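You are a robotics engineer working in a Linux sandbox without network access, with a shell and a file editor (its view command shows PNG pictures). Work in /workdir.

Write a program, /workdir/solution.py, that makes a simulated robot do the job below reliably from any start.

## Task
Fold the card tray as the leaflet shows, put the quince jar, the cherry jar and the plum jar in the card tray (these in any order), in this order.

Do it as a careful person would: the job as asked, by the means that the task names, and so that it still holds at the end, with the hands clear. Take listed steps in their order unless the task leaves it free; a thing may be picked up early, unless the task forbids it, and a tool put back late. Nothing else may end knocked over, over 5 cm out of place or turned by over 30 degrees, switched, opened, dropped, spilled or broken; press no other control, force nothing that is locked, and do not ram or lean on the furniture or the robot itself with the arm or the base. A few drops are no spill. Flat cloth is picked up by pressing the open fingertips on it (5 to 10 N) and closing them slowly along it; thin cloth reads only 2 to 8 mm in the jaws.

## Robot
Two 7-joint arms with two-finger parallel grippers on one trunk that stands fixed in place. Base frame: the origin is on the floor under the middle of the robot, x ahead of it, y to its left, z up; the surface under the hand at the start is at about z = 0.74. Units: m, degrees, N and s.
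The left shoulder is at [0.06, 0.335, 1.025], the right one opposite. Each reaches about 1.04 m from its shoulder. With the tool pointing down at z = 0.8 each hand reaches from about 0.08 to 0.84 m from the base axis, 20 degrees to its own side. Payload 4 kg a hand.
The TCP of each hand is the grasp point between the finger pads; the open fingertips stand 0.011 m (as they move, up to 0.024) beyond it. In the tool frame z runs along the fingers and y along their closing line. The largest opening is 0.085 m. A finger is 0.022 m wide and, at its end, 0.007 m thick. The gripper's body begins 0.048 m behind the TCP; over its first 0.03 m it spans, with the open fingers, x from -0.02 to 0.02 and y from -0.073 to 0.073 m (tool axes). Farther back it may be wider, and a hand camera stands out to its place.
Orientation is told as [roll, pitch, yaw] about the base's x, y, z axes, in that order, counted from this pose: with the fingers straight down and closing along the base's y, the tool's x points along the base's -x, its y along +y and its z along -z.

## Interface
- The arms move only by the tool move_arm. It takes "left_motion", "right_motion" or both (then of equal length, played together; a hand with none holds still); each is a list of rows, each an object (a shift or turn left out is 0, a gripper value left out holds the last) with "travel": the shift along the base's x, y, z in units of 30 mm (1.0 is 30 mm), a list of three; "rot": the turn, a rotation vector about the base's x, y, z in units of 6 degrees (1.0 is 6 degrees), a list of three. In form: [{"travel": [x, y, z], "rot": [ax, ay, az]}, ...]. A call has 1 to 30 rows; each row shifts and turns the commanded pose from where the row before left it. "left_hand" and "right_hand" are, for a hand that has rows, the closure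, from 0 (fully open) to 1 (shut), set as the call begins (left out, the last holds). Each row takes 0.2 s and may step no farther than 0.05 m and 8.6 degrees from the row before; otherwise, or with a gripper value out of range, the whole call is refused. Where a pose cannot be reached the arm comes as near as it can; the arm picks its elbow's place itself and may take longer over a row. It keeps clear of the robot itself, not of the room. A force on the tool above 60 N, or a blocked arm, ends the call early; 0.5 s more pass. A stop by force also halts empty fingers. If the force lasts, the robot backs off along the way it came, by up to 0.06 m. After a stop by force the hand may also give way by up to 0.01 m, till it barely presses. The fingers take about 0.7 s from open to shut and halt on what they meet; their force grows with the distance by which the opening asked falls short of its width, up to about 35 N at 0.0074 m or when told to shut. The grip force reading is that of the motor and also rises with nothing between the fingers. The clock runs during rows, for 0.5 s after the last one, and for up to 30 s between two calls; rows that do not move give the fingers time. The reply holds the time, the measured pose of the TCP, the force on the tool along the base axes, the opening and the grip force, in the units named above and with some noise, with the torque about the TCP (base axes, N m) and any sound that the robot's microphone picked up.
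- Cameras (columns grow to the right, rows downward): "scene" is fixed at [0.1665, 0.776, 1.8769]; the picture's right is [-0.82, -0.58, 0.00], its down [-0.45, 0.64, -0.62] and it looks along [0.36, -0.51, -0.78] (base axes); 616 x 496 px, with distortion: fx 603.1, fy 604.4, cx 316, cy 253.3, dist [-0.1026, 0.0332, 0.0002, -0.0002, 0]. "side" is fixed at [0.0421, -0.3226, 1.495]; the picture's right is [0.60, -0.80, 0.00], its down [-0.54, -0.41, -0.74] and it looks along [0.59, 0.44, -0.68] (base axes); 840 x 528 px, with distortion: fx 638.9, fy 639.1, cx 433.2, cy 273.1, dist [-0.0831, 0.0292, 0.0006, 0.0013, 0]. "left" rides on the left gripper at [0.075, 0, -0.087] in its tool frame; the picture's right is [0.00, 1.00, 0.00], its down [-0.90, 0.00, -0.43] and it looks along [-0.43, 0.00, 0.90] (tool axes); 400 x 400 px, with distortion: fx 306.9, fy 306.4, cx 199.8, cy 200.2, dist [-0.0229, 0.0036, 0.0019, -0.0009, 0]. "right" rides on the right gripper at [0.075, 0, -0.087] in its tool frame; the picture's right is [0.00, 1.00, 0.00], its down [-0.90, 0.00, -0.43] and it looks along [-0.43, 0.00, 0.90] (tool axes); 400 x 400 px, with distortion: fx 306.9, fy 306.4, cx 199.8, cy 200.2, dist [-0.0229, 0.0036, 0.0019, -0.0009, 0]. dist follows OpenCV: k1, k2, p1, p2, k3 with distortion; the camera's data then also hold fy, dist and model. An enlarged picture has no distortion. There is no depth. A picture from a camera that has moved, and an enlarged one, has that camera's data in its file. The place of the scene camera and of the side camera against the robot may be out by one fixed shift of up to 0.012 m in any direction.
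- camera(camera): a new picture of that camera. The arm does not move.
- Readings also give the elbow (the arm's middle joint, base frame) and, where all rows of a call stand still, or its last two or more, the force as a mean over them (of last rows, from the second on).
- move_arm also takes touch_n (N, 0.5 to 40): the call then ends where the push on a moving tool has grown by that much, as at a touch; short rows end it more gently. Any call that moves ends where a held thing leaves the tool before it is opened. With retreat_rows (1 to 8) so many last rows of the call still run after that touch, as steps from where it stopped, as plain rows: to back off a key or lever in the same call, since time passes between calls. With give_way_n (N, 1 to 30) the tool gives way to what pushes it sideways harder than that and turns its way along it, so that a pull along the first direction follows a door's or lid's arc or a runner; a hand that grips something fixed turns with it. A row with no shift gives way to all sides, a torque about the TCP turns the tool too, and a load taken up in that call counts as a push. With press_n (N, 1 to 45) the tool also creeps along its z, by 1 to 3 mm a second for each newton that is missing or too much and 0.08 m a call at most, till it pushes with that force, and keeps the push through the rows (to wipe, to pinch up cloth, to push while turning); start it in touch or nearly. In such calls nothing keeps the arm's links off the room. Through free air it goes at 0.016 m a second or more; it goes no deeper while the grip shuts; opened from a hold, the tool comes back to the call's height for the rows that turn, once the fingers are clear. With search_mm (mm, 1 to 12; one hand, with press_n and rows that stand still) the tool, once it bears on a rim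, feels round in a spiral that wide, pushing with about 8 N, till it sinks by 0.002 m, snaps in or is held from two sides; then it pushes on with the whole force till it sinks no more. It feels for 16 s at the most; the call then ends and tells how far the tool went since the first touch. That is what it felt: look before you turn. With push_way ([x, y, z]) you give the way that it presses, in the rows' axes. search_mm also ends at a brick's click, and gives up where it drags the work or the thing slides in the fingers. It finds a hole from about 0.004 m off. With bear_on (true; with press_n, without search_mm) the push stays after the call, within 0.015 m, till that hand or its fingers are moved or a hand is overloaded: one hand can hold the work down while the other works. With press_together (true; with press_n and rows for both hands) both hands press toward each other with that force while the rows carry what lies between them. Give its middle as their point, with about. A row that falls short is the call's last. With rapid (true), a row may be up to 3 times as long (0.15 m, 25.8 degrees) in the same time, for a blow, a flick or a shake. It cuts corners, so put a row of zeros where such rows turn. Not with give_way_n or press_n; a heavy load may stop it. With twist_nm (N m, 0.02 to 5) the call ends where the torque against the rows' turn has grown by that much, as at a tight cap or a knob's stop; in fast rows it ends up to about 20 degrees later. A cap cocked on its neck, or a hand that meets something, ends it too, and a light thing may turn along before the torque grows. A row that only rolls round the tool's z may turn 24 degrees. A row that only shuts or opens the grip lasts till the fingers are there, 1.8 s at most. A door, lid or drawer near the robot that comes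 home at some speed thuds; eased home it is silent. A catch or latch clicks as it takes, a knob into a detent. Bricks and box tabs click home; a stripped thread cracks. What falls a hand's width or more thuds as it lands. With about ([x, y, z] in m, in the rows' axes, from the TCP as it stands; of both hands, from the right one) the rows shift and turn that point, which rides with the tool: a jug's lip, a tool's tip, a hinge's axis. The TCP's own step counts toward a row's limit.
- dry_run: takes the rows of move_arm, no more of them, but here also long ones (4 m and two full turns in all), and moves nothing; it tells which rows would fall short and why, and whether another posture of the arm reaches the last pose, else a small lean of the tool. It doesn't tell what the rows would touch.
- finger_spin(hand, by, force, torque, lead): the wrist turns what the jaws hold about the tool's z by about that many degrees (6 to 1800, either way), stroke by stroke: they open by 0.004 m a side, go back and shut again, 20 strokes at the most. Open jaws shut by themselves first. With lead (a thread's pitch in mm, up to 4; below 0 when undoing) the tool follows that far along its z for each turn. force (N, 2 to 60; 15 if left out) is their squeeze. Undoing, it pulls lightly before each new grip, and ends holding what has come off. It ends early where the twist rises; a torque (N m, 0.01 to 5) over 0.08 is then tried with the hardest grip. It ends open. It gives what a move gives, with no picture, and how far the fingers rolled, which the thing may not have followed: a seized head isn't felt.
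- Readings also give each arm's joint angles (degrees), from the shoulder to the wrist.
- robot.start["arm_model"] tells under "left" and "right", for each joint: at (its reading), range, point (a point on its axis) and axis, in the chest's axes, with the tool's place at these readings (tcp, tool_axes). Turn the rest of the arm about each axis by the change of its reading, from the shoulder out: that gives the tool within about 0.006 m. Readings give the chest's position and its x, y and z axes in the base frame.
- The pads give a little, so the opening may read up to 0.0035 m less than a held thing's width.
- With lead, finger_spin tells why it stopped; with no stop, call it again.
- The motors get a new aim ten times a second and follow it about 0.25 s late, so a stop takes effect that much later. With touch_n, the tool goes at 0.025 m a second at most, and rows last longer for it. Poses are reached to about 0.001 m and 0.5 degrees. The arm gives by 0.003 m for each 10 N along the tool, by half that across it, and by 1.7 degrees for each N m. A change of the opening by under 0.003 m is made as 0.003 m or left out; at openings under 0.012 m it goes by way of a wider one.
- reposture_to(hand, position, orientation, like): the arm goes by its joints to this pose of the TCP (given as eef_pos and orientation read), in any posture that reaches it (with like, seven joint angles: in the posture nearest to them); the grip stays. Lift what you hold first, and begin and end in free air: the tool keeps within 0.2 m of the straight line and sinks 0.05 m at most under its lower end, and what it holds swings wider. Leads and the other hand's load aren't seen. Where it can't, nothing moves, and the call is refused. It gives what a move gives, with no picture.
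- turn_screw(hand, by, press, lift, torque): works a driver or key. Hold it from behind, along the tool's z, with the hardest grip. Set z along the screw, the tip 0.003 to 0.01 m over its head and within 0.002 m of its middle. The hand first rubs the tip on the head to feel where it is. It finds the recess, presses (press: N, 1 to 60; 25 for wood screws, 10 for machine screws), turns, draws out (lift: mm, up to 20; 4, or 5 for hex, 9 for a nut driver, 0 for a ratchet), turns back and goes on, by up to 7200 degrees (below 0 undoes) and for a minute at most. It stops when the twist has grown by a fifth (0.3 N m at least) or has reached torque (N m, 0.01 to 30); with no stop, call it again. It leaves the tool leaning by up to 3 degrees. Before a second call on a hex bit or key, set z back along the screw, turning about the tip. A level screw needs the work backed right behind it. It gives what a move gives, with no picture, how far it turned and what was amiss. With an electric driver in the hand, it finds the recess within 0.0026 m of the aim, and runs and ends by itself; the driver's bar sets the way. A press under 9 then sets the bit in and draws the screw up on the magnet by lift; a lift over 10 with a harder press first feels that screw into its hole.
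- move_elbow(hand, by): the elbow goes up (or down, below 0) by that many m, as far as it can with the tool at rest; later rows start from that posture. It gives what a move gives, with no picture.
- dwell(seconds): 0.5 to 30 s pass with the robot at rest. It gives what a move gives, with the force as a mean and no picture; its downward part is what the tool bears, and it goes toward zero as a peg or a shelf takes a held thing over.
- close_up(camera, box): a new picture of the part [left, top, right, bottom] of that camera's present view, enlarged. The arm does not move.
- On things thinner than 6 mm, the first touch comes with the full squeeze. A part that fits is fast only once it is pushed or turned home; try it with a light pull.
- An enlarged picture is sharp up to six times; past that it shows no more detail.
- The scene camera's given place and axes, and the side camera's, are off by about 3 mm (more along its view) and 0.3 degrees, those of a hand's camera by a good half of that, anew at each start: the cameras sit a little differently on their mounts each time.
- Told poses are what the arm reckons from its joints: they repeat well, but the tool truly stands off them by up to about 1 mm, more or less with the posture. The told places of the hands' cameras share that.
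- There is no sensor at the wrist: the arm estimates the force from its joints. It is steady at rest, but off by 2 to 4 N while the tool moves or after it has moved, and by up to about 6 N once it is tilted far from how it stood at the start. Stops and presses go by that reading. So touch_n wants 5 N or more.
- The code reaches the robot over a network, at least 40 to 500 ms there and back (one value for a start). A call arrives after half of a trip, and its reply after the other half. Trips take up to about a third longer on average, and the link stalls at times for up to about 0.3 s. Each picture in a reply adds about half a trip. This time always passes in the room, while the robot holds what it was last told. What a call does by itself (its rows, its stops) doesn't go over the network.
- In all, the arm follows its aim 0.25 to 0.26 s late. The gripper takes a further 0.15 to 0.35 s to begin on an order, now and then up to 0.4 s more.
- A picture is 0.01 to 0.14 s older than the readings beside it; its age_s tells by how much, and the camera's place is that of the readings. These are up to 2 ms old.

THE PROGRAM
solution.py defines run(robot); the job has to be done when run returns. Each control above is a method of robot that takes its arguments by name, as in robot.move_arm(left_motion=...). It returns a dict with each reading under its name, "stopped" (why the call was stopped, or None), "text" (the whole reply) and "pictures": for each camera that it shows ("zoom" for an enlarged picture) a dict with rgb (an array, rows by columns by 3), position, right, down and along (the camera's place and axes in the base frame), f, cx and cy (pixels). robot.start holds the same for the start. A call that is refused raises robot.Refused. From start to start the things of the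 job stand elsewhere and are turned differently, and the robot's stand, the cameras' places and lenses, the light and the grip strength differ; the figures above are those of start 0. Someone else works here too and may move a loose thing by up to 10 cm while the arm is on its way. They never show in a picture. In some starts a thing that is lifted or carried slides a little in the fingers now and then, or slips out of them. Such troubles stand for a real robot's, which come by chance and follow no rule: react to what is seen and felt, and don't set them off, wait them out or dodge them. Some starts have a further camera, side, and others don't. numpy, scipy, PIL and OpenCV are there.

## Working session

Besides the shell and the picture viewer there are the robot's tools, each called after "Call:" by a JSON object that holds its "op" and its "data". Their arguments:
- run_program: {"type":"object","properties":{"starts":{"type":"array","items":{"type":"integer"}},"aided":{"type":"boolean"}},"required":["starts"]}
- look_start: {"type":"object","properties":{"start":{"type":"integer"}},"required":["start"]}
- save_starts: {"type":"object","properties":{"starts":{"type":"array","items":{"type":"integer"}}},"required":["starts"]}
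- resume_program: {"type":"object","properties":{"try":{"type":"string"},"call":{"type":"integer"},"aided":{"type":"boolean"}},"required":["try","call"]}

Start 0 reads:
time_s: 0.0
left_eef_pos: [0.4383, 0.1387, 1.0458]
left_orientation: [0.0, 0.1, 0.0]
left_contact_force: [0.0, 0.0, 0.0]
left_ft_torque: [0.0, 0.0, 0.0]
left_grip_width: 0.0852
left_gripper_force: 0.1
left_joint angles: [-3.5, 21.7, -43.6, 86.0, 15.0, 78.4, 138.9]
left_elbow: [0.2111, 0.3459, 1.4172]
right_eef_pos: [0.5158, -0.1715, 1.0423]
right_orientation: [0.0, -0.1, -0.1]
right_contact_force: [0.0, 0.0, 0.0]
right_ft_torque: [0.0, 0.0, 0.0]
right_grip_width: 0.0852
right_gripper_force: 0.0
right_joint angles: [-7.1, 30.8, -45.4, 74.9, 21.6, 82.8, 143.2]
right_elbow: [0.269, -0.3641, 1.3889]
chest position: [0.0, 0.0, 1.0249]
chest axes: [[1.0, -0.0002, 0.0], [0.0002, 1.0, 0.0], [0.0, 0.0, 1.0]]
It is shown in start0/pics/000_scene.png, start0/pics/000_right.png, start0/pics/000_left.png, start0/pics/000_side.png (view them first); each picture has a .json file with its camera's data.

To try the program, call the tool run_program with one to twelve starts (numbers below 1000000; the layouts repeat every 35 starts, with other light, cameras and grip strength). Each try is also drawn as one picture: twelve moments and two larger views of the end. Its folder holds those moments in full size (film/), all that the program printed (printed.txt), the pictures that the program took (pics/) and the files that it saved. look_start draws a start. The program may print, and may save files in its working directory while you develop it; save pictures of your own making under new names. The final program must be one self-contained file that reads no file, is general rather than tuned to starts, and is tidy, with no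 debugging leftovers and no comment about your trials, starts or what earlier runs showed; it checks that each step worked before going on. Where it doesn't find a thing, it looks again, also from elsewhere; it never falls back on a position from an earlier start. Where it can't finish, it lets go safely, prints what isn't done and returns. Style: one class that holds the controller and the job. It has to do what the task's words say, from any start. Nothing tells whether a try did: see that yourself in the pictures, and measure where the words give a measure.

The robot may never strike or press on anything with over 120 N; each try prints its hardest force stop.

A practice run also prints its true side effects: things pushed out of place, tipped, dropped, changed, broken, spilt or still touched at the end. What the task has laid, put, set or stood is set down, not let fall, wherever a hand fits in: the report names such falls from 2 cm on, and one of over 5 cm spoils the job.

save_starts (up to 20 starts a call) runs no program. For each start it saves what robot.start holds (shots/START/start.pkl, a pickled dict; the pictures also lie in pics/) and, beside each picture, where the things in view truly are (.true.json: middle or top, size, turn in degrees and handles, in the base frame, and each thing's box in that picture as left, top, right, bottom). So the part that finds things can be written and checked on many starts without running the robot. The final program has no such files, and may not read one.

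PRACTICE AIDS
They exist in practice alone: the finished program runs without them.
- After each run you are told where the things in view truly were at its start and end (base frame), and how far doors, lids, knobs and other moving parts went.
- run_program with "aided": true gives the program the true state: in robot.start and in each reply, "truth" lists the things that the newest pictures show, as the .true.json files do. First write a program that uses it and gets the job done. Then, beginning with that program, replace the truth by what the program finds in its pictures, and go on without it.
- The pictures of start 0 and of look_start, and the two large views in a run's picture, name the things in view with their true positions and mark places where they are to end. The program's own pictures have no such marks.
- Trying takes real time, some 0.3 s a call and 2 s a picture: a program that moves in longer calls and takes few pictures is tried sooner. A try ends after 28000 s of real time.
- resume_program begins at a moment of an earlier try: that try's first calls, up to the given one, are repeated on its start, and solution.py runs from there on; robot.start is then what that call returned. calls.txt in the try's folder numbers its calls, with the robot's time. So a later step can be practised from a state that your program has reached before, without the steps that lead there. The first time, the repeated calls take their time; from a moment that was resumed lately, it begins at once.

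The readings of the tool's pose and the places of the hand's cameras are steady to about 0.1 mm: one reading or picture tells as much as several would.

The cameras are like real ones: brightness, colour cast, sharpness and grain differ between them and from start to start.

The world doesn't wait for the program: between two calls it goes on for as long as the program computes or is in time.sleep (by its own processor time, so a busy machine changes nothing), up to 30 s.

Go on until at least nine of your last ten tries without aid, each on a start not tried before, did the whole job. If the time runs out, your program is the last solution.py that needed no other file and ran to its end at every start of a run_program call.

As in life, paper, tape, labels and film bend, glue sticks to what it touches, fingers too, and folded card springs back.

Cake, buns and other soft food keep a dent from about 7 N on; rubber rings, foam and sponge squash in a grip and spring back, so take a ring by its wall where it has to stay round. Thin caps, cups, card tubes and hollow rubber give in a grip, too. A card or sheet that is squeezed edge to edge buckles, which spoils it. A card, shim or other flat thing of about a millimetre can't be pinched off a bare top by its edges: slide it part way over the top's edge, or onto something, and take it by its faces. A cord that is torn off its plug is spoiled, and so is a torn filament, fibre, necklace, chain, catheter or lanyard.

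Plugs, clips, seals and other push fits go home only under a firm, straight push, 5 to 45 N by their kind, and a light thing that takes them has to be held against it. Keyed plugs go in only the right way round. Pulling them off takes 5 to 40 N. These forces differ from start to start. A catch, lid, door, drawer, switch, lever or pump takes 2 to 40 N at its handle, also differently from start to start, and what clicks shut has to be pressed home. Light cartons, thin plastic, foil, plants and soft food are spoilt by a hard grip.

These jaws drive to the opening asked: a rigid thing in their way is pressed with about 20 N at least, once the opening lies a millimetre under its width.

```bash
cd /workdir; ls -laR . | head -60; nproc; free -g; python3 -c "import sys, numpy, scipy, cv2, PIL; print(sys.version, numpy.__version__, scipy.__version__, cv2.__version__, PIL.__version__)"
```

```text
.:
total 16
drwxr-xr-x  4 agent agent 4096 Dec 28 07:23 .
drwxr-xr-x 22 root  root  4096 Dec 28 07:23 ..
drwxr-xr-x  2 agent agent 4096 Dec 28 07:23 pics
drwxr-xr-x  3 agent agent 4096 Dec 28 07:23 start0

./pics:
total 8
drwxr-xr-x 2 agent agent 4096 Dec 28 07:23 .
drwxr-xr-x 4 agent agent 4096 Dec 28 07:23 ..

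./start0:
total 12
drwxr-xr-x 3 agent agent 4096 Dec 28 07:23 .
drwxr-xr-x 4 agent agent 4096 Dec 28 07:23 ..
drwxr-xr-x 2 agent agent 4096 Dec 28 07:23 pics

./start0/pics:
total 1616
drwxr-xr-x 2 agent agent   4096 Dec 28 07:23 .
drwxr-xr-x 3 agent agent   4096 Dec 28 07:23 ..
-rw-r--r-- 1 agent agent    275 Jan  1  1970 000_left.json
-rw-r--r-- 1 agent agent 206228 Jan  1  1970 000_left.png
-rw-r--r-- 1 agent agent    275 Jan  1  1970 000_right.json
-rw-r--r-- 1 agent agent 248875 Jan  1  1970 000_right.png
-rw-r--r-- 1 agent agent    276 Jan  1  1970 000_scene.json
-rw-r--r-- 1 agent agent 467245 Jan  1  1970 000_scene.png
-rw-r--r-- 1 agent agent    276 Jan  1  1970 000_side.json
-rw-r--r-- 1 agent agent 700120 Jan  1  1970 000_side.png
2
               total        used        free      shared  buff/cache   available
Mem:               3           0           3           0           0           3
Swap:              0           0           0
3.13.15 (main, Aug  5 2026, 12:25:43) [GCC 15.3.0] 2.3.5 1.16.1 4.12.0 12.3.0
```

View /workdir/start0/pics/000_scene.png

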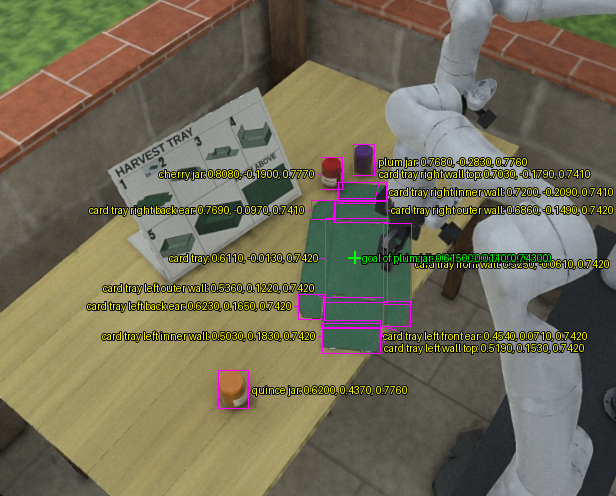

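View /workdir/start0/pics/000_side.png

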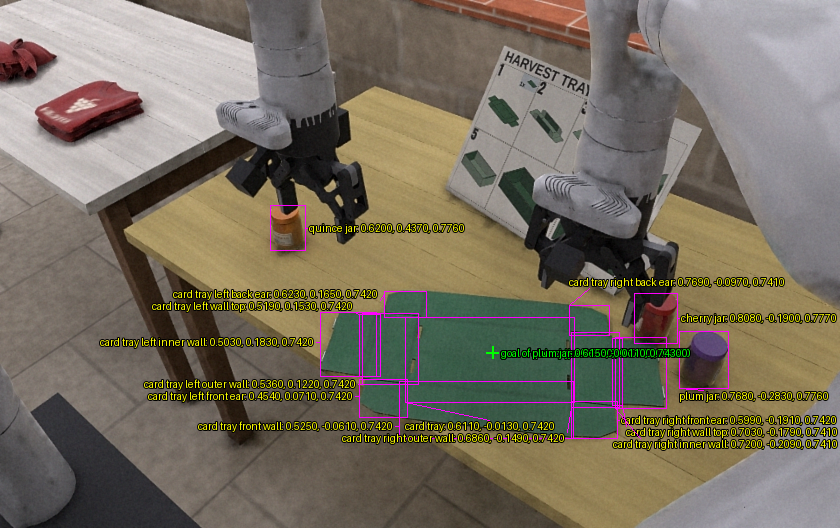

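View /workdir/start0/pics/000_left.png

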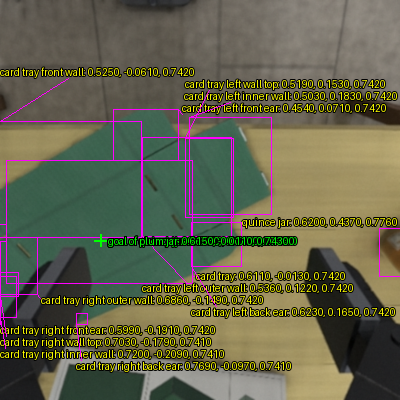

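View /workdir/start0/pics/000_right.png

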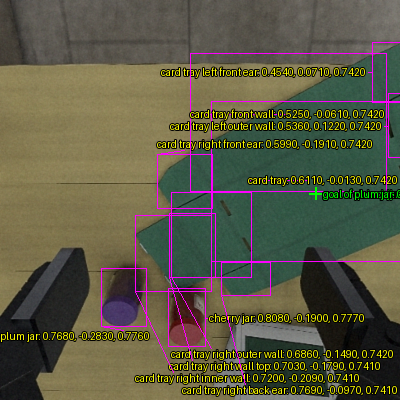

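Call:
{"op": "save_starts", "data": {"starts": [0,1,2,3,4,5,6,7,8,9,10,11,12,13,14,15,16,17,18,19]}}

```text
shots/0: start.pkl, pics/000_scene.true.json, pics/000_right.true.json, pics/000_left.true.json, pics/000_side.true.json
shots/1: start.pkl, pics/000_scene.true.json, pics/000_right.true.json, pics/000_left.true.json, pics/000_side.true.json
shots/2: start.pkl, pics/000_scene.true.json, pics/000_right.true.json, pics/000_left.true.json, pics/000_side.true.json
shots/3: start.pkl, pics/000_scene.true.json, pics/000_right.true.json, pics/000_left.true.json, pics/000_side.true.json
shots/4: start.pkl, pics/000_scene.true.json, pics/000_right.true.json, pics/000_left.true.json, pics/000_side.true.json
shots/5: start.pkl, pics/000_scene.true.json, pics/000_right.true.json, pics/000_left.true.json, pics/000_side.true.json
shots/6: start.pkl, pics/000_scene.true.json, pics/000_right.true.json, pics/000_left.true.json, pics/000_side.true.json
shots/7: start.pkl, pics/000_scene.true.json, pics/000_right.true.json, pics/000_left.true.json, pics/000_side.true.json
shots/8: start.pkl, pics/000_scene.true.json, pics/000_right.true.json, pics/000_left.true.json, pics/000_side.true.json
shots/9: start.pkl, pics/000_scene.true.json, pics/000_right.true.json, pics/000_left.true.json, pics/000_side.true.json
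shots/10: start.pkl, pics/000_scene.true.json, pics/000_right.true.json, pics/000_left.true.json, pics/000_side.true.json
shots/11: start.pkl, pics/000_scene.true.json, pics/000_right.true.json, pics/000_left.true.json, pics/000_side.true.json
shots/12: start.pkl, pics/000_scene.true.json, pics/000_right.true.json, pics/000_left.true.json, pics/000_side.true.json
shots/13: start.pkl, pics/000_scene.true.json, pics/000_right.true.json, pics/000_left.true.json, pics/000_side.true.json
shots/14: start.pkl, pics/000_scene.true.json, pics/000_right.true.json, pics/000_left.true.json, pics/000_side.true.json
shots/15: start.pkl, pics/000_scene.true.json, pics/000_right.true.json, pics/000_left.true.json, pics/000_side.true.json
shots/16: start.pkl, pics/000_scene.true.json, pics/000_right.true.json, pics/000_left.true.json, pics/000_side.true.json
shots/17: start.pkl, pics/000_scene.true.json, pics/000_right.true.json, pics/000_left.true.json, pics/000_side.true.json
shots/18: start.pkl, pics/000_scene.true.json, pics/000_right.true.json, pics/000_left.true.json, pics/000_side.true.json
shots/19: start.pkl, pics/000_scene.true.json, pics/000_right.true.json, pics/000_left.true.json, pics/000_side.true.json
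```

```bash
cd /workdir; cat start0/pics/*.json; ls -R shots | head -40
```

```text
{"position": [0.3629, 0.1383, 1.1328], "right": [0.001, 1.0, -0.0013], "down": [0.9037, -0.0004, 0.4282], "along": [0.4282, -0.0017, -0.9037], "f": 306.9, "cx": 199.8, "cy": 200.2, "fy": 306.4, "dist": [-0.0229, 0.0036, 0.0019, -0.0009, 0], "model": "radial", "age_s": 0.017}{"position": [0.4415, -0.1703, 1.13], "right": [0.0015, 1.0, -0.0006], "down": [0.9027, -0.0011, 0.4302], "along": [0.4301, -0.0012, -0.9027], "f": 306.9, "cx": 199.8, "cy": 200.2, "fy": 306.4, "dist": [-0.0229, 0.0036, 0.0019, -0.0009, 0], "model": "radial", "age_s": 0.042}{"position": [0.1665, 0.776, 1.8769], "right": [-0.8165, -0.5774, 0.0], "down": [-0.4507, 0.6373, -0.625], "along": [0.3609, -0.5103, -0.7806], "f": 603.1, "cx": 316.0, "cy": 253.3, "fy": 604.4, "dist": [-0.1026, 0.0332, 0.0002, -0.0002, 0], "model": "radial", "age_s": 0.029}{"position": [0.0421, -0.3226, 1.495], "right": [0.6014, -0.7989, 0.0], "down": [-0.5406, -0.4069, -0.7364], "along": [0.5883, 0.4428, -0.6766], "f": 638.9, "cx": 433.2, "cy": 273.1, "fy": 639.1, "dist": [-0.0831, 0.0292, 0.0006, 0.0013, 0], "model": "radial", "age_s": 0.023}shots:
0
1
10
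11
12
13
14
15
16
17
18
19
2
3
4
5
6
7
8
9

shots/0:
pics
start.pkl

shots/0/pics:
000_left.json
000_left.png
000_left.true.json
000_right.json
000_right.png
000_right.true.json
000_scene.json
000_scene.png
000_scene.true.json
000_side.json
000_side.png
000_side.true.json
```

Call:
{"op": "save_starts", "data": {"starts": [20,21,22,23,24,25,26,27,28,29,30,31,32,33,34]}}

```text
shots/20: start.pkl, pics/000_scene.true.json, pics/000_right.true.json, pics/000_left.true.json, pics/000_side.true.json
shots/21: start.pkl, pics/000_scene.true.json, pics/000_right.true.json, pics/000_left.true.json, pics/000_side.true.json
shots/22: start.pkl, pics/000_scene.true.json, pics/000_right.true.json, pics/000_left.true.json, pics/000_side.true.json
shots/23: start.pkl, pics/000_scene.true.json, pics/000_right.true.json, pics/000_left.true.json, pics/000_side.true.json
shots/24: start.pkl, pics/000_scene.true.json, pics/000_right.true.json, pics/000_left.true.json, pics/000_side.true.json
shots/25: start.pkl, pics/000_scene.true.json, pics/000_right.true.json, pics/000_left.true.json, pics/000_side.true.json
shots/26: start.pkl, pics/000_scene.true.json, pics/000_right.true.json, pics/000_left.true.json, pics/000_side.true.json
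shots/27: start.pkl, pics/000_scene.true.json, pics/000_right.true.json, pics/000_left.true.json, pics/000_side.true.json
shots/28: start.pkl, pics/000_scene.true.json, pics/000_right.true.json, pics/000_left.true.json, pics/000_side.true.json
shots/29: start.pkl, pics/000_scene.true.json, pics/000_right.true.json, pics/000_left.true.json, pics/000_side.true.json
shots/30: start.pkl, pics/000_scene.true.json, pics/000_right.true.json, pics/000_left.true.json, pics/000_side.true.json
shots/31: start.pkl, pics/000_scene.true.json, pics/000_right.true.json, pics/000_left.true.json, pics/000_side.true.json
shots/32: start.pkl, pics/000_scene.true.json, pics/000_right.true.json, pics/000_left.true.json, pics/000_side.true.json
shots/33: start.pkl, pics/000_scene.true.json, pics/000_right.true.json, pics/000_left.true.json, pics/000_side.true.json
shots/34: start.pkl, pics/000_scene.true.json, pics/000_right.true.json, pics/000_left.true.json, pics/000_side.true.json
```

```bash
cd /workdir; python3 -c "
import json,pickle
for r in json.load(open('shots/0/pics/000_scene.true.json')): print(r)
s=pickle.load(open('shots/0/start.pkl','rb'))
for k,v in s.items():
    if k!='pictures': print(k,':',v)
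print({k:list(v.keys()) for k,v in s['pictures'].items()})
"
```

```text
time_s
things
stopped : None
text : time_s: 0.0
left_eef_pos: [0.4383, 0.1387, 1.0458]
left_orientation: [0.0, 0.1, 0.0]
left_contact_force: [0.0, 0.0, 0.0]
left_ft_torque: [0.0, 0.0, 0.0]
left_grip_width: 0.0852
left_gripper_force: 0.1
left_joint angles: [-3.5, 21.7, -43.6, 86.0, 15.0, 78.4, 138.9]
left_elbow: [0.2111, 0.3459, 1.4172]
right_eef_pos: [0.5158, -0.1715, 1.0423]
right_orientation: [0.0, -0.1, -0.1]
right_contact_force: [0.0, 0.0, 0.0]
right_ft_torque: [0.0, 0.0, 0.0]
right_grip_width: 0.0852
right_gripper_force: 0.0
right_joint angles: [-7.1, 30.8, -45.4, 74.9, 21.6, 82.8, 143.2]
right_elbow: [0.269, -0.3641, 1.3889]
chest position: [0.0, 0.0, 1.0249]
chest axes: [[1.0, -0.0002, 0.0], [0.0002, 1.0, 0.0], [0.0, 0.0, 1.0]]
time_s : 0.0
left_eef_pos : [0.4383, 0.1387, 1.0458]
left_orientation : [0.0, 0.1, 0.0]
left_contact_force : [0.0, 0.0, 0.0]
left_ft_torque : [0.0, 0.0, 0.0]
left_grip_width : 0.0852
left_gripper_force : 0.1
left_joint angles : [-3.5, 21.7, -43.6, 86.0, 15.0, 78.4, 138.9]
left_elbow : [0.2111, 0.3459, 1.4172]
right_eef_pos : [0.5158, -0.1715, 1.0423]
right_orientation : [0.0, -0.1, -0.1]
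right_contact_force : [0.0, 0.0, 0.0]
right_ft_torque : [0.0, 0.0, 0.0]
right_grip_width : 0.0852
right_gripper_force : 0.0
right_joint angles : [-7.1, 30.8, -45.4, 74.9, 21.6, 82.8, 143.2]
right_elbow : [0.269, -0.3641, 1.3889]
chest position : [0.0, 0.0, 1.0249]
chest axes : [[1.0, -0.0002, 0.0], [0.0002, 1.0, 0.0], [0.0, 0.0, 1.0]]
arm_model : {'left': {'at': [-3.52, 21.67, -43.62, 86.03, 15.05, 78.37, 138.89], 'range': [[-175.0, 175.0], [-126.0, 126.0], [-175.0, 175.0], [2.0, 145.0], [-175.0, 175.0], [-117.0, 117.0], [-175.0, 175.0]], 'point': [[0.06, 0.33, -0.1284], [0.0597, 0.3354, 0.0], [0.1368, 0.3465, 0.1955], [0.2105, 0.3464, 0.3927], [0.3605, 0.2073, 0.3521], [0.4385, 0.1389, 0.3307], [0.4382, 0.1388, 0.1632]], 'axis': [[0.0, 0.0, -1.0], [-0.0614, 0.9981, 0.0], [0.3685, 0.0227, 0.9293], [0.5955, 0.7619, -0.2547], [0.7376, -0.6442, -0.2023], [0.6578, 0.7532, -0.0005], [-0.0009, 0.0002, -1.0]], 'slides': [False, False, False, False, False, False, False], 'tcp': [0.4381, 0.1388, 0.0212], 'tool_axes': [[-1.0, 0.0003, 0.0009], [0.0003, 1.0, 0.0002], [-0.0009, 0.0002, -1.0]]}, 'right': {'at': [-7.13, 30.8, -45.4, 74.94, 21.56, 82.79, 143.22], 'range': [[-175.0, 175.0], [-126.0, 126.0], [-175.0, 175.0], [2.0, 145.0], [-175.0, 175.0], [-117.0, 117.0], [-175.0, 175.0]], 'point': [[0.06, -0.33, -0.1284], [0.0593, -0.3353, 0.0], [0.1654, -0.355, 0.1807], [0.269, -0.3635, 0.3637], [0.4314, -0.2348, 0.3402], [0.5156, -0.1718, 0.3271], [0.5157, -0.1715, 0.1596]], 'axis': [[0.0, 0.0, 1.0], [0.1241, 0.9923, 0.0], [-0.5081, 0.0635, -0.859], [-0.5198, 0.7726, 0.3646], [-0.7952, -0.5935, 0.124], [-0.5982, 0.8014, -0.0001], [-0.0013, -0.0008, 1.0]], 'slides': [False, False, False, False, False, False, False], 'tcp': [0.5159, -0.1714, 0.0176], 'tool_axes': [[-1.0, 0.0007, -0.0013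], [0.0007, 1.0, 0.0008], [0.0013, 0.0008, -1.0]]}}
{'scene': ['position', 'right', 'down', 'along', 'f', 'cx', 'cy', 'fy', 'dist', 'model', 'age_s', 'rgb'], 'right': ['position', 'right', 'down', 'along', 'f', 'cx', 'cy', 'fy', 'dist', 'model', 'age_s', 'rgb'], 'left': ['position', 'right', 'down', 'along', 'f', 'cx', 'cy', 'fy', 'dist', 'model', 'age_s', 'rgb'], 'side': ['position', 'right', 'down', 'along', 'f', 'cx', 'cy', 'fy', 'dist', 'model', 'age_s', 'rgb']}
```

```bash
cd /workdir; python3 -c "
import json,pickle
for r in json.load(open('shots/0/pics/000_scene.true.json'))['things']: print(r)
"
mkdir -p view; python3 -c "
from PIL import Image
for k,rng in enumerate([range(0,12),range(12,24),range(24,35)]):
    W=Image.new('RGB',(616*4,496*3))
    for i,s in enumerate(rng):
        im=Image.open(f'shots/{s}/pics/000_scene.png'); print(s,im.size,end=';')
        W.paste(im.resize((616,496)),((i%4)*616,(i//4)*496))
    W.resize((1848,1116)).save(f'view/scenes{k}.png')
"
```

```text
{'name': 'card tray', 'centre': [0.611, -0.013, 0.742], 'size': [0.246, 0.133, 0.003], 'yaw': -61.0, 'tilt': 0, 'foot_top_z': [0.74, 0.743], 'box': [325, 218, 387, 302]}
{'name': 'quince jar', 'centre': [0.62, 0.437, 0.776], 'size': [0.054, 0.054, 0.072], 'yaw': -82.0, 'tilt': 0, 'foot_top_z': [0.74, 0.812], 'box': [218, 370, 248, 408]}
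{'name': 'card tray inside', 'top': [0.615, -0.011, 0.743], 'size': [0.202, 0.106], 'yaw': -61.0}
{'name': 'cherry jar', 'centre': [0.808, -0.19, 0.777], 'size': [0.054, 0.054, 0.072], 'yaw': -172.0, 'tilt': 1, 'foot_top_z': [0.74, 0.813], 'box': [321, 157, 342, 189]}
{'name': 'plum jar', 'centre': [0.768, -0.283, 0.776], 'size': [0.054, 0.054, 0.072], 'yaw': 26.0, 'tilt': 0, 'foot_top_z': [0.74, 0.812], 'box': [353, 144, 374, 175]}
{'name': 'card tray left front ear', 'centre': [0.454, 0.071, 0.742], 'handles': [[0.446, 0.094, 0.742]], 'moves': 'turns', 'axis': [0.87, 0.48, 0.0], 'pivot': [0.467, 0.044, 0.742], 'now': -0.0, 'shut_open': [90.0, 0.0], 'box': [383, 301, 410, 326]}
{'name': 'card tray right front ear', 'centre': [0.599, -0.191, 0.742], 'handles': [[0.615, -0.211, 0.742]], 'moves': 'turns', 'axis': [-0.87, -0.48, 0.0], 'pivot': [0.583, -0.166, 0.742], 'now': 0.0, 'shut_open': [90.0, 0.0]}
{'name': 'card tray left inner wall', 'centre': [0.503, 0.183, 0.742], 'handles': [[0.491, 0.203, 0.742]], 'moves': 'turns', 'axis': [0.87, 0.48, 0.0], 'pivot': [0.518, 0.156, 0.742], 'now': -0.0, 'shut_open': [90.0, 0.0], 'box': [322, 323, 380, 353]}
{'name': 'card tray left wall top', 'centre': [0.519, 0.153, 0.742], 'moves': 'turns', 'axis': [0.87, 0.48, 0.0], 'pivot': [0.521, 0.15, 0.742], 'now': -0.0, 'shut_open': [90.0, 0.0], 'box': [323, 320, 380, 328]}
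{'name': 'card tray left outer wall', 'centre': [0.536, 0.122, 0.742], 'moves': 'turns', 'axis': [0.87, 0.48, 0.0], 'pivot': [0.552, 0.094, 0.742], 'now': 0.0, 'shut_open': [90.0, 0.0], 'box': [321, 297, 383, 327]}
{'name': 'card tray front wall', 'centre': [0.525, -0.061, 0.742], 'moves': 'turns', 'axis': [-0.48, 0.87, 0.0], 'pivot': [0.553, -0.046, 0.742], 'now': -0.0, 'shut_open': [90.0, 0.0], 'box': [383, 223, 411, 304]}
{'name': 'card tray right outer wall', 'centre': [0.686, -0.149, 0.742], 'moves': 'turns', 'axis': [-0.87, -0.48, 0.0], 'pivot': [0.671, -0.121, 0.742], 'now': -0.0, 'shut_open': [90.0, 0.0], 'box': [334, 200, 387, 222]}
{'name': 'card tray right wall top', 'centre': [0.703, -0.179, 0.741], 'moves': 'turns', 'axis': [-0.87, -0.48, 0.0], 'pivot': [0.702, -0.176, 0.741], 'now': -0.0, 'shut_open': [90.0, 0.0], 'box': [338, 198, 375, 203]}
{'name': 'card tray left back ear', 'centre': [0.623, 0.165, 0.742], 'handles': [[0.608, 0.184, 0.742]], 'moves': 'turns', 'axis': [0.87, 0.48, 0.0], 'pivot': [0.64, 0.139, 0.741], 'now': 0.0, 'shut_open': [90.0, 0.0], 'box': [298, 294, 324, 319]}
{'name': 'card tray right inner wall', 'centre': [0.72, -0.209, 0.741], 'handles': [[0.731, -0.23, 0.741]], 'moves': 'turns', 'axis': [-0.87, -0.48, 0.0], 'pivot': [0.705, -0.182, 0.741], 'now': 0.0, 'shut_open': [90.0, 0.0], 'box': [338, 182, 386, 201]}
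{'name': 'card tray right back ear', 'centre': [0.769, -0.097, 0.741], 'handles': [[0.777, -0.121, 0.741]], 'moves': 'turns', 'axis': [-0.87, -0.48, 0.0], 'pivot': [0.756, -0.07, 0.741], 'now': 0.0, 'shut_open': [90.0, 0.0], 'box': [311, 200, 335, 219]}
0 (616, 496);1 (616, 496);2 (616, 496);3 (616, 496);4 (616, 496);5 (616, 496);6 (616, 496);7 (616, 496);8 (616, 496);9 (616, 496);10 (616, 496);11 (616, 496);12 (616, 496);13 (616, 496);14 (616, 496);15 (616, 496);16 (616, 496);17 (616, 496);18 (616, 496);19 (616, 496);20 (616, 496);21 (616, 496);22 (616, 496);23 (616, 496);24 (616, 496);25 (616, 496);26 (616, 496);27 (616, 496);28 (616, 496);29 (616, 496);30 (616, 496);31 (616, 496);32 (616, 496);33 (616, 496);34 (616, 496);
```

View /workdir/view/scenes0.png

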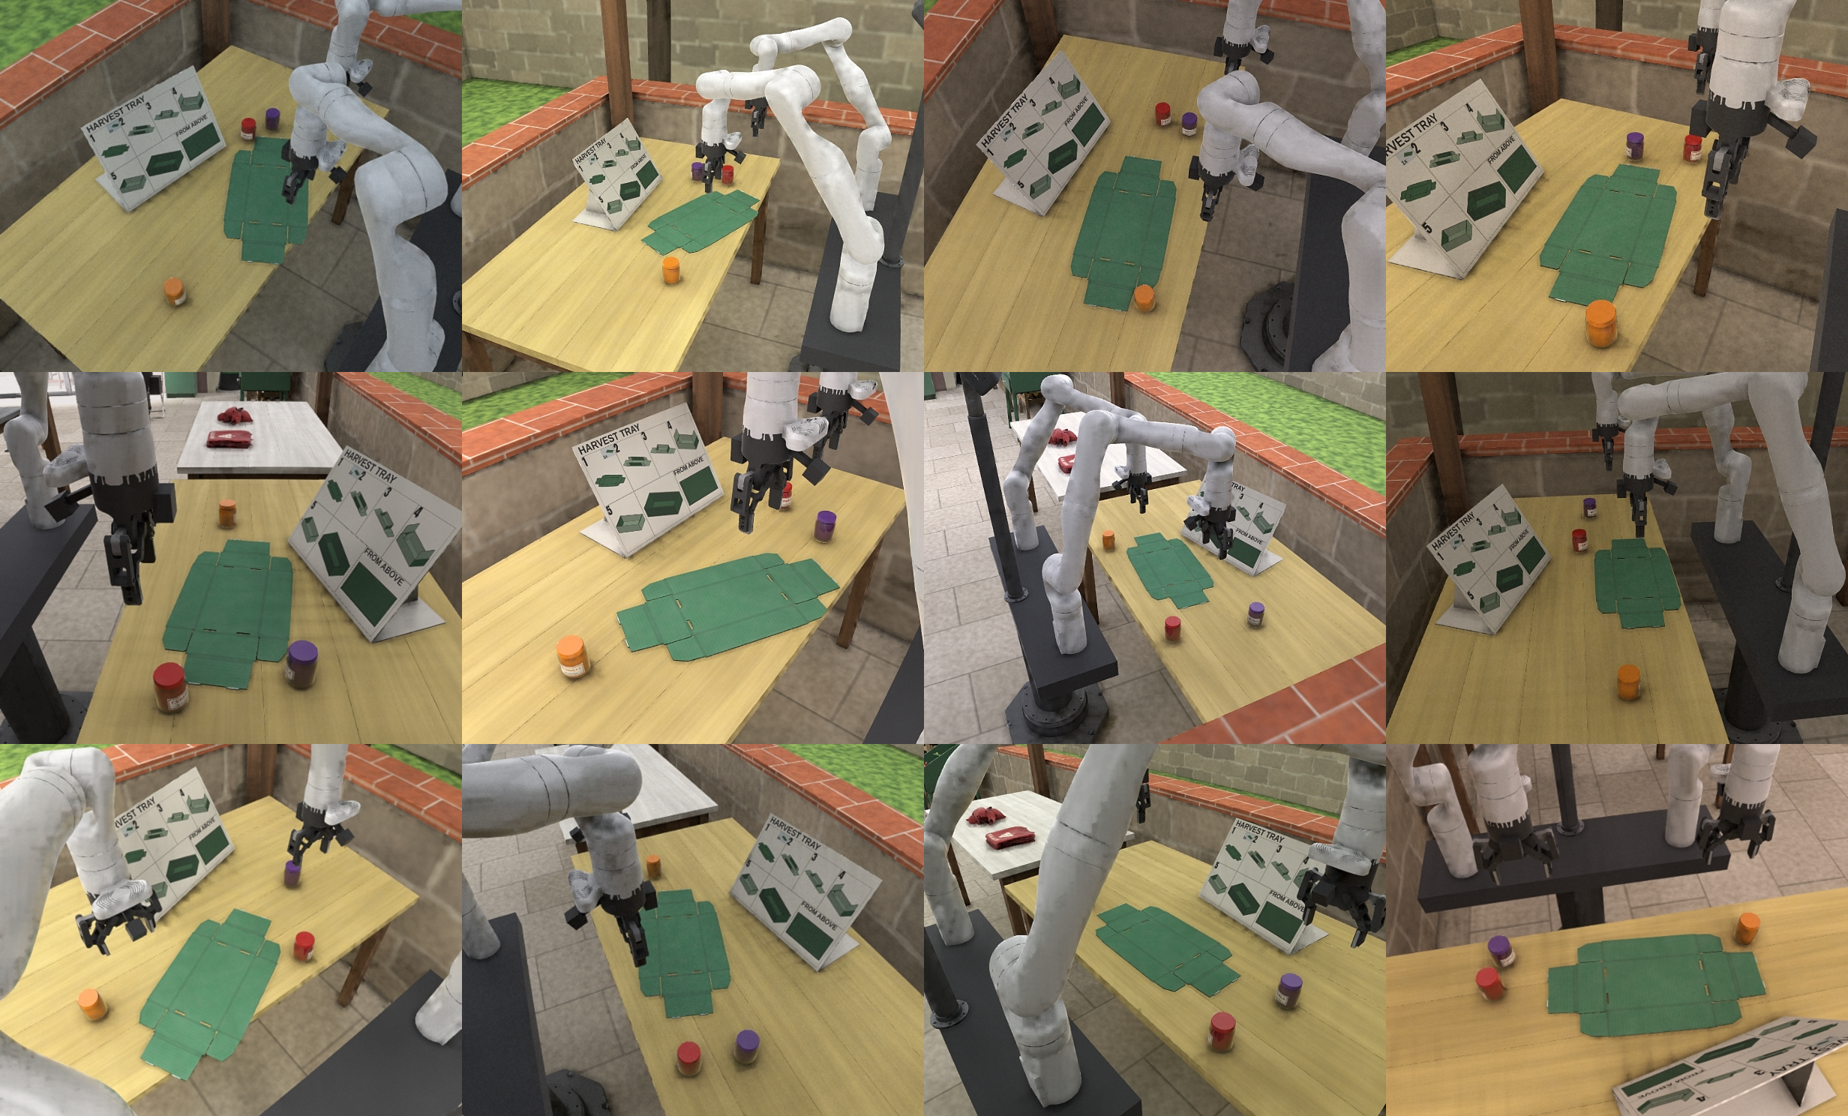

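```bash
cd /workdir; python3 -c "
import json,pickle,glob
import numpy as np
for s in range(35):
    T={}
    for f in glob.glob(f'shots/{s}/pics/*.true.json'):
        for r in json.load(open(f))['things']: T[r['name']]=r
    st=pickle.load(open(f'shots/{s}/start.pkl','rb'))
    t=T['card tray']
    print(s,t['centre'],t['size'],t['yaw'],'|',*[ (n[0],T[n+' jar']['centre'][:2]) if n+' jar' in T else None for n in ['quince','cherry','plum']], T['quince jar']['size'], [n for n in T if 'card tray' not in n and 'jar' not in n], st['chest position'][2], list(st['pictures']))
"
cat > solution.py <<'EOF'
import numpy as np
def run(robot):
    r=robot.close_up(camera='scene', box=[95,75,305,285])
    r=robot.close_up(camera='scene', box=[95,130,205,240])
    r=robot.close_up(camera='scene', box=[170,85,280,195])
    r=robot.close_up(camera='scene', box=[120,180,230,290])
    r=robot.close_up(camera='side', box=[310,270,680,460])
    r=robot.close_up(camera='left', box=[90,90,290,290])
    r=robot.close_up(camera='right', box=[120,130,320,330])
    print(r['text'])
    print({k:(v if k!='rgb' else v.shape) for k,v in r['pictures']['zoom'].items()})
EOF
```

```text
0 [0.611, -0.013, 0.742] [0.246, 0.133, 0.003] -61.0 | ('q', [0.62, 0.437]) ('c', [0.808, -0.19]) ('p', [0.768, -0.283]) [0.054, 0.054, 0.072] [] 1.0249 ['scene', 'right', 'left', 'side']
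1 [0.614, -0.018, 0.741] [0.246, 0.133, 0.003] 65.0 | ('q', [0.593, 0.339]) ('c', [0.619, -0.319]) ('p', [0.749, -0.3]) [0.054, 0.054, 0.072] [] 1.0248 ['scene', 'right', 'left', 'side']
2 [0.681, 0.056, 0.741] [0.246, 0.133, 0.003] -85.0 | ('q', [0.56, 0.27]) ('c', [0.683, -0.369]) ('p', [0.585, -0.349]) [0.054, 0.054, 0.072] [] 1.0247 ['scene', 'right', 'left', 'side']
3 [0.646, -0.155, 0.741] [0.246, 0.133, 0.003] -78.0 | ('q', [0.518, 0.135]) ('c', [0.581, -0.517]) ('p', [0.737, -0.451]) [0.054, 0.054, 0.072] [] 1.0248 ['scene', 'right', 'left', 'side']
4 [0.65, -0.044, 0.741] [0.246, 0.133, 0.003] 82.0 | ('q', [0.625, 0.313]) ('c', [0.544, -0.328]) ('p', [0.769, -0.277]) [0.054, 0.054, 0.072] [] 1.0248 ['scene', 'right', 'left', 'side']
5 [0.536, 0.052, 0.741] [0.246, 0.133, 0.003] 59.0 | ('q', [0.668, 0.397]) ('c', [0.65, -0.385]) ('p', [0.477, -0.305]) [0.054, 0.054, 0.072] [] 1.0248 ['scene', 'right', 'left', 'side']
6 [0.53, -0.079, 0.741] [0.246, 0.133, 0.003] -95.0 | ('q', [0.368, 0.153]) ('c', [0.365, -0.442]) ('p', [0.649, -0.503]) [0.054, 0.054, 0.072] [] 1.0247 ['scene', 'right', 'left', 'side']
7 [0.433, -0.097, 0.741] [0.246, 0.133, 0.003] 89.0 | ('q', [0.501, 0.393]) ('c', [0.608, -0.292]) ('p', [0.564, -0.56]) [0.054, 0.054, 0.072] [] 1.0249 ['scene', 'right', 'left', 'side']
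8 [0.487, 0.026, 0.741] [0.246, 0.133, 0.003] 118.0 | ('q', [0.588, 0.311]) ('c', [0.413, -0.214]) ('p', [0.647, -0.387]) [0.054, 0.054, 0.072] [] 1.0247 ['scene', 'right', 'left', 'side']
9 [0.622, 0.092, 0.741] [0.246, 0.133, 0.003] -108.0 | ('q', [0.669, 0.456]) ('c', [0.49, -0.27]) ('p', [0.621, -0.299]) [0.054, 0.054, 0.072] [] 1.0249 ['scene', 'right', 'left', 'side']
10 [0.519, -0.106, 0.741] [0.246, 0.133, 0.003] 90.0 | ('q', [0.461, 0.215]) ('c', [0.374, -0.47]) ('p', [0.59, -0.494]) [0.054, 0.054, 0.072] [] 1.0249 ['scene', 'right', 'left', 'side']
11 [0.547, 0.136, 0.741] [0.246, 0.133, 0.003] -96.0 | ('q', [0.464, 0.39]) ('c', [0.504, -0.244]) ('p', [0.418, -0.217]) [0.054, 0.054, 0.072] [] 1.0248 ['scene', 'right', 'left', 'side']
12 [0.58, -0.169, 0.741] [0.246, 0.133, 0.003] 75.0 | ('q', [0.474, 0.207]) ('c', [0.749, -0.393]) ('p', [0.606, -0.431]) [0.054, 0.054, 0.072] [] 1.0247 ['scene', 'right', 'left', 'side']
13 [0.592, -0.007, 0.741] [0.246, 0.133, 0.003] -80.0 | ('q', [0.536, 0.417]) ('c', [0.605, -0.337]) ('p', [0.489, -0.294]) [0.054, 0.054, 0.072] [] 1.0248 ['scene', 'right', 'left', 'side']
14 [0.657, 0.016, 0.741] [0.246, 0.133, 0.003] 96.0 | ('q', [0.601, 0.426]) ('c', [0.496, -0.256]) ('p', [0.583, -0.45]) [0.054, 0.054, 0.072] [] 1.0248 ['scene', 'right', 'left', 'side']
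15 [0.538, -0.032, 0.741] [0.246, 0.133, 0.003] -115.0 | ('q', [0.563, 0.27]) ('c', [0.371, -0.285]) ('p', [0.727, -0.324]) [0.054, 0.054, 0.072] [] 1.0246 ['scene', 'right', 'left', 'side']
16 [0.624, 0.091, 0.741] [0.246, 0.133, 0.003] -108.0 | ('q', [0.463, 0.132]) ('c', [0.721, -0.268]) ('p', [0.524, -0.277]) [0.054, 0.054, 0.072] [] 1.0248 ['scene', 'right', 'left', 'side']
17 [0.629, 0.146, 0.741] [0.246, 0.133, 0.003] -128.0 | ('q', [0.559, 0.477]) ('c', [0.58, -0.426]) ('p', [0.688, -0.263]) [0.054, 0.054, 0.072] [] 1.0249 ['scene', 'right', 'left', 'side']
18 [0.648, -0.031, 0.741] [0.246, 0.133, 0.003] 85.0 | ('q', [0.578, 0.332]) ('c', [0.559, -0.427]) ('p', [0.774, -0.288]) [0.054, 0.054, 0.072] [] 1.0249 ['scene', 'right', 'left', 'side']
19 [0.586, -0.079, 0.741] [0.246, 0.133, 0.003] 78.0 | ('q', [0.617, 0.379]) ('c', [0.496, -0.471]) ('p', [0.723, -0.289]) [0.054, 0.054, 0.072] [] 1.0248 ['scene', 'right', 'left', 'side']
20 [0.498, 0.08, 0.741] [0.246, 0.133, 0.003] -98.0 | ('q', [0.54, 0.473]) ('c', [0.515, -0.421]) ('p', [0.5, -0.311]) [0.054, 0.054, 0.072] [] 1.0247 ['scene', 'right', 'left', 'side']
21 [0.527, -0.089, 0.741] [0.246, 0.133, 0.003] -94.0 | ('q', [0.575, 0.307]) ('c', [0.637, -0.321]) ('p', [0.597, -0.507]) [0.054, 0.054, 0.072] [] 1.025 ['scene', 'right', 'left', 'side']
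22 [0.522, 0.069, 0.741] [0.246, 0.133, 0.003] 87.0 | ('q', [0.422, 0.354]) ('c', [0.668, -0.264]) ('p', [0.407, -0.317]) [0.054, 0.054, 0.072] [] 1.0249 ['scene', 'right', 'left', 'side']
23 [0.656, 0.012, 0.741] [0.246, 0.133, 0.003] 111.0 | ('q', [0.546, 0.403]) ('c', [0.628, -0.395]) ('p', [0.549, -0.291]) [0.054, 0.054, 0.072] [] 1.0248 ['scene', 'right', 'left', 'side']
24 [0.559, 0.048, 0.741] [0.246, 0.133, 0.003] -92.0 | ('q', [0.567, 0.389]) ('c', [0.555, -0.275]) ('p', [0.689, -0.302]) [0.054, 0.054, 0.072] [] 1.0248 ['scene', 'right', 'left', 'side']
25 [0.557, 0.031, 0.741] [0.246, 0.133, 0.003] -114.0 | ('q', [0.543, 0.408]) ('c', [0.425, -0.315]) ('p', [0.707, -0.336]) [0.054, 0.054, 0.072] [] 1.0247 ['scene', 'right', 'left', 'side']
26 [0.596, 0.107, 0.741] [0.246, 0.133, 0.003] 59.0 | ('q', [0.542, 0.541]) ('c', [0.847, -0.142]) ('p', [0.589, -0.257]) [0.054, 0.054, 0.072] [] 1.0246 ['scene', 'right', 'left', 'side']
27 [0.526, 0.061, 0.741] [0.246, 0.133, 0.003] 93.0 | ('q', [0.686, 0.431]) ('c', [0.686, -0.25]) ('p', [0.566, -0.241]) [0.054, 0.054, 0.072] [] 1.0249 ['scene', 'right', 'left', 'side']
28 [0.559, 0.042, 0.741] [0.246, 0.133, 0.003] 119.0 | ('q', [0.584, 0.355]) ('c', [0.469, -0.196]) ('p', [0.608, -0.315]) [0.054, 0.054, 0.072] [] 1.025 ['scene', 'right', 'left', 'side']
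29 [0.548, -0.05, 0.741] [0.246, 0.133, 0.003] 75.0 | ('q', [0.458, 0.337]) ('c', [0.457, -0.36]) ('p', [0.55, -0.45]) [0.054, 0.054, 0.072] [] 1.0248 ['scene', 'right', 'left', 'side']
30 [0.471, 0.098, 0.741] [0.246, 0.133, 0.003] -119.0 | ('q', [0.584, 0.428]) ('c', [0.404, -0.224]) ('p', [0.603, -0.192]) [0.054, 0.054, 0.072] [] 1.0248 ['scene', 'right', 'left', 'side']
31 [0.604, 0.078, 0.741] [0.246, 0.133, 0.003] -104.0 | ('q', [0.441, 0.361]) ('c', [0.473, -0.253]) ('p', [0.562, -0.347]) [0.054, 0.054, 0.072] [] 1.0248 ['scene', 'right', 'left', 'side']
32 [0.598, -0.019, 0.741] [0.246, 0.133, 0.003] -80.0 | ('q', [0.537, 0.407]) ('c', [0.55, -0.39]) ('p', [0.447, -0.497]) [0.054, 0.054, 0.072] [] 1.0248 ['scene', 'right', 'left', 'side']
33 [0.496, -0.053, 0.741] [0.246, 0.133, 0.003] 76.0 | ('q', [0.463, 0.364]) ('c', [0.573, -0.447]) ('p', [0.594, -0.331]) [0.054, 0.054, 0.072] [] 1.025 ['scene', 'right', 'left', 'side']
34 [0.531, -0.076, 0.741] [0.246, 0.133, 0.003] 119.0 | ('q', [0.645, 0.267]) ('c', [0.47, -0.332]) ('p', [0.638, -0.367]) [0.054, 0.054, 0.072] ['leaflet'] 1.0247 ['scene', 'right', 'left', 'side']
```

Call:
{"op": "run_program", "data": {"starts": [0], "aided": true}}

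```text
start 0: the program ran to its end; ended at 2 s after 7 calls; force stops 0; side effects: none; picture: runs/003_start0/film.png
truly, at the start (base frame, m): card tray middle [0.611, -0.013, 0.742], turned -61.0 degrees; quince jar middle [0.62, 0.437, 0.776], turned -82.0 degrees; card tray inside top [0.615, -0.011, 0.743], turned -61.0 degrees; cherry jar middle [0.808, -0.19, 0.777], turned -172.0 degrees; plum jar middle [0.768, -0.283, 0.776], turned 26.0 degrees; card tray left front ear middle [0.454, 0.071, 0.742], turned to -0.0 degrees (shut 90.0, open 0.0); card tray right front ear middle [0.599, -0.191, 0.742], turned to 0.0 degrees (shut 90.0, open 0.0); card tray left inner wall middle [0.503, 0.183, 0.742], turned to -0.0 degrees (shut 90.0, open 0.0); card tray left wall top middle [0.519, 0.153, 0.742], turned to -0.0 degrees (shut 90.0, open 0.0); card tray left outer wall middle [0.536, 0.122, 0.742], turned to 0.0 degrees (shut 90.0, open 0.0); card tray front wall middle [0.525, -0.061, 0.742], turned to -0.0 degrees (shut 90.0, open 0.0); card tray right outer wall middle [0.686, -0.149, 0.742], turned to -0.0 degrees (shut 90.0, open 0.0); card tray right wall top middle [0.703, -0.179, 0.741], turned to -0.0 degrees (shut 90.0, open 0.0); card tray left back ear middle [0.623, 0.165, 0.742], turned to 0.0 degrees (shut 90.0, open 0.0); card tray right inner wall middle [0.72, -0.209, 0.741], turned to 0.0 degrees (shut 90.0, open 0.0); card tray right back ear middle [0.769, -0.097, 0.741], turned to 0.0 degrees (shut 90.0, open 0.0)
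truly, at the end (base frame, m): card tray middle [0.611, -0.013, 0.742], turned -61.0 degrees; quince jar middle [0.62, 0.437, 0.776], turned -82.0 degrees; card tray inside top [0.615, -0.011, 0.743], turned -61.0 degrees; cherry jar middle [0.808, -0.19, 0.777], turned -172.0 degrees; plum jar middle [0.768, -0.283, 0.776], turned 26.0 degrees; card tray left front ear middle [0.454, 0.071, 0.742], turned to -0.0 degrees (shut 90.0, open 0.0); card tray right front ear middle [0.599, -0.191, 0.742], turned to 0.0 degrees (shut 90.0, open 0.0); card tray left inner wall middle [0.503, 0.183, 0.742], turned to -0.0 degrees (shut 90.0, open 0.0); card tray left wall top middle [0.519, 0.153, 0.742], turned to -0.0 degrees (shut 90.0, open 0.0); card tray left outer wall middle [0.536, 0.122, 0.742], turned to 0.0 degrees (shut 90.0, open 0.0); card tray front wall middle [0.525, -0.061, 0.742], turned to -0.0 degrees (shut 90.0, open 0.0); card tray right outer wall middle [0.686, -0.149, 0.742], turned to -0.0 degrees (shut 90.0, open 0.0); card tray right wall top middle [0.703, -0.179, 0.741], turned to -0.0 degrees (shut 90.0, open 0.0); card tray left back ear middle [0.623, 0.165, 0.742], turned to 0.0 degrees (shut 90.0, open 0.0); card tray right inner wall middle [0.72, -0.209, 0.741], turned to 0.0 degrees (shut 90.0, open 0.0); card tray right back ear middle [0.769, -0.097, 0.741], turned to 0.0 degrees (shut 90.0, open 0.0)
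truly, parts that move: card tray left front ear turns from 90 (shut) to 0 (open) degrees: -0 at the start, -0 to -0 on the way, -0 at the end; card tray right front ear turns from 90 (shut) to 0 (open) degrees: 0 at the start, 0 to 0 on the way, 0 at the end; card tray left inner wall turns from 90 (shut) to 0 (open) degrees: -0 at the start, -0 to -0 on the way, -0 at the end; card tray left wall top turns from 90 (shut) to 0 (open) degrees: -0 at the start, -0 to -0 on the way, -0 at the end; card tray left outer wall turns from 90 (shut) to 0 (open) degrees: 0 at the start, 0 to 0 on the way, 0 at the end; card tray front wall turns from 90 (shut) to 0 (open) degrees: -0 at the start, -0 to -0 on the way, -0 at the end; card tray right outer wall turns from 90 (shut) to 0 (open) degrees: -0 at the start, -0 to -0 on the way, -0 at the end; card tray right wall top turns from 90 (shut) to 0 (open) degrees: -0 at the start, -0 to -0 on the way, -0 at the end
1.98 times; it has an f, cx and cy of its own
{'position': array([ 0.4416, -0.1702,  1.13  ]), 'right': array([ 1.3e-03,  1.0e+00, -5.0e-04]), 'down': array([ 9.027e-01, -9.000e-04,  4.302e-01]), 'along': array([ 0.4301, -0.001 , -0.9027]), 'f': 609.0, 'cx': 159.2, 'cy': 140.6, 'age_s': 0.039, 'rgb': (400, 400, 3)}
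```

```bash
cd /workdir; ls -R runs/003_start0; cat runs/003_start0/calls.txt; cat runs/003_start0/printed.txt
```

```text
runs/003_start0:
calls.txt
film
film.png
pics
printed.txt
solution.py

runs/003_start0/film:
00_0s.png
01_0s.png
02_0s.png
03_0s.png
04_0s.png
05_0s.png
06_2s.png
07_2s.png
08_2s.png
09_2s.png
10_2s.png
11_2s.png

runs/003_start0/pics:
000_left.json
000_left.png
000_right.json
000_right.png
000_scene.json
000_scene.png
000_side.json
000_side.png
001_zoom.json
001_zoom.png
002_zoom.json
002_zoom.png
003_zoom.json
003_zoom.png
004_zoom.json
004_zoom.png
005_zoom.json
005_zoom.png
006_zoom.json
006_zoom.png
007_zoom.json
007_zoom.png
1 0.1 s close_up
2 0.4 s close_up
3 0.7 s close_up
4 0.9 s close_up
5 1.2 s close_up
6 1.4 s close_up
7 1.7 s close_up
1.98 times; it has an f, cx and cy of its own
{'position': array([ 0.4416, -0.1702,  1.13  ]), 'right': array([ 1.3e-03,  1.0e+00, -5.0e-04]), 'down': array([ 9.027e-01, -9.000e-04,  4.302e-01]), 'along': array([ 0.4301, -0.001 , -0.9027]), 'f': 609.0, 'cx': 159.2, 'cy': 140.6, 'age_s': 0.039, 'rgb': (400, 400, 3)}
```

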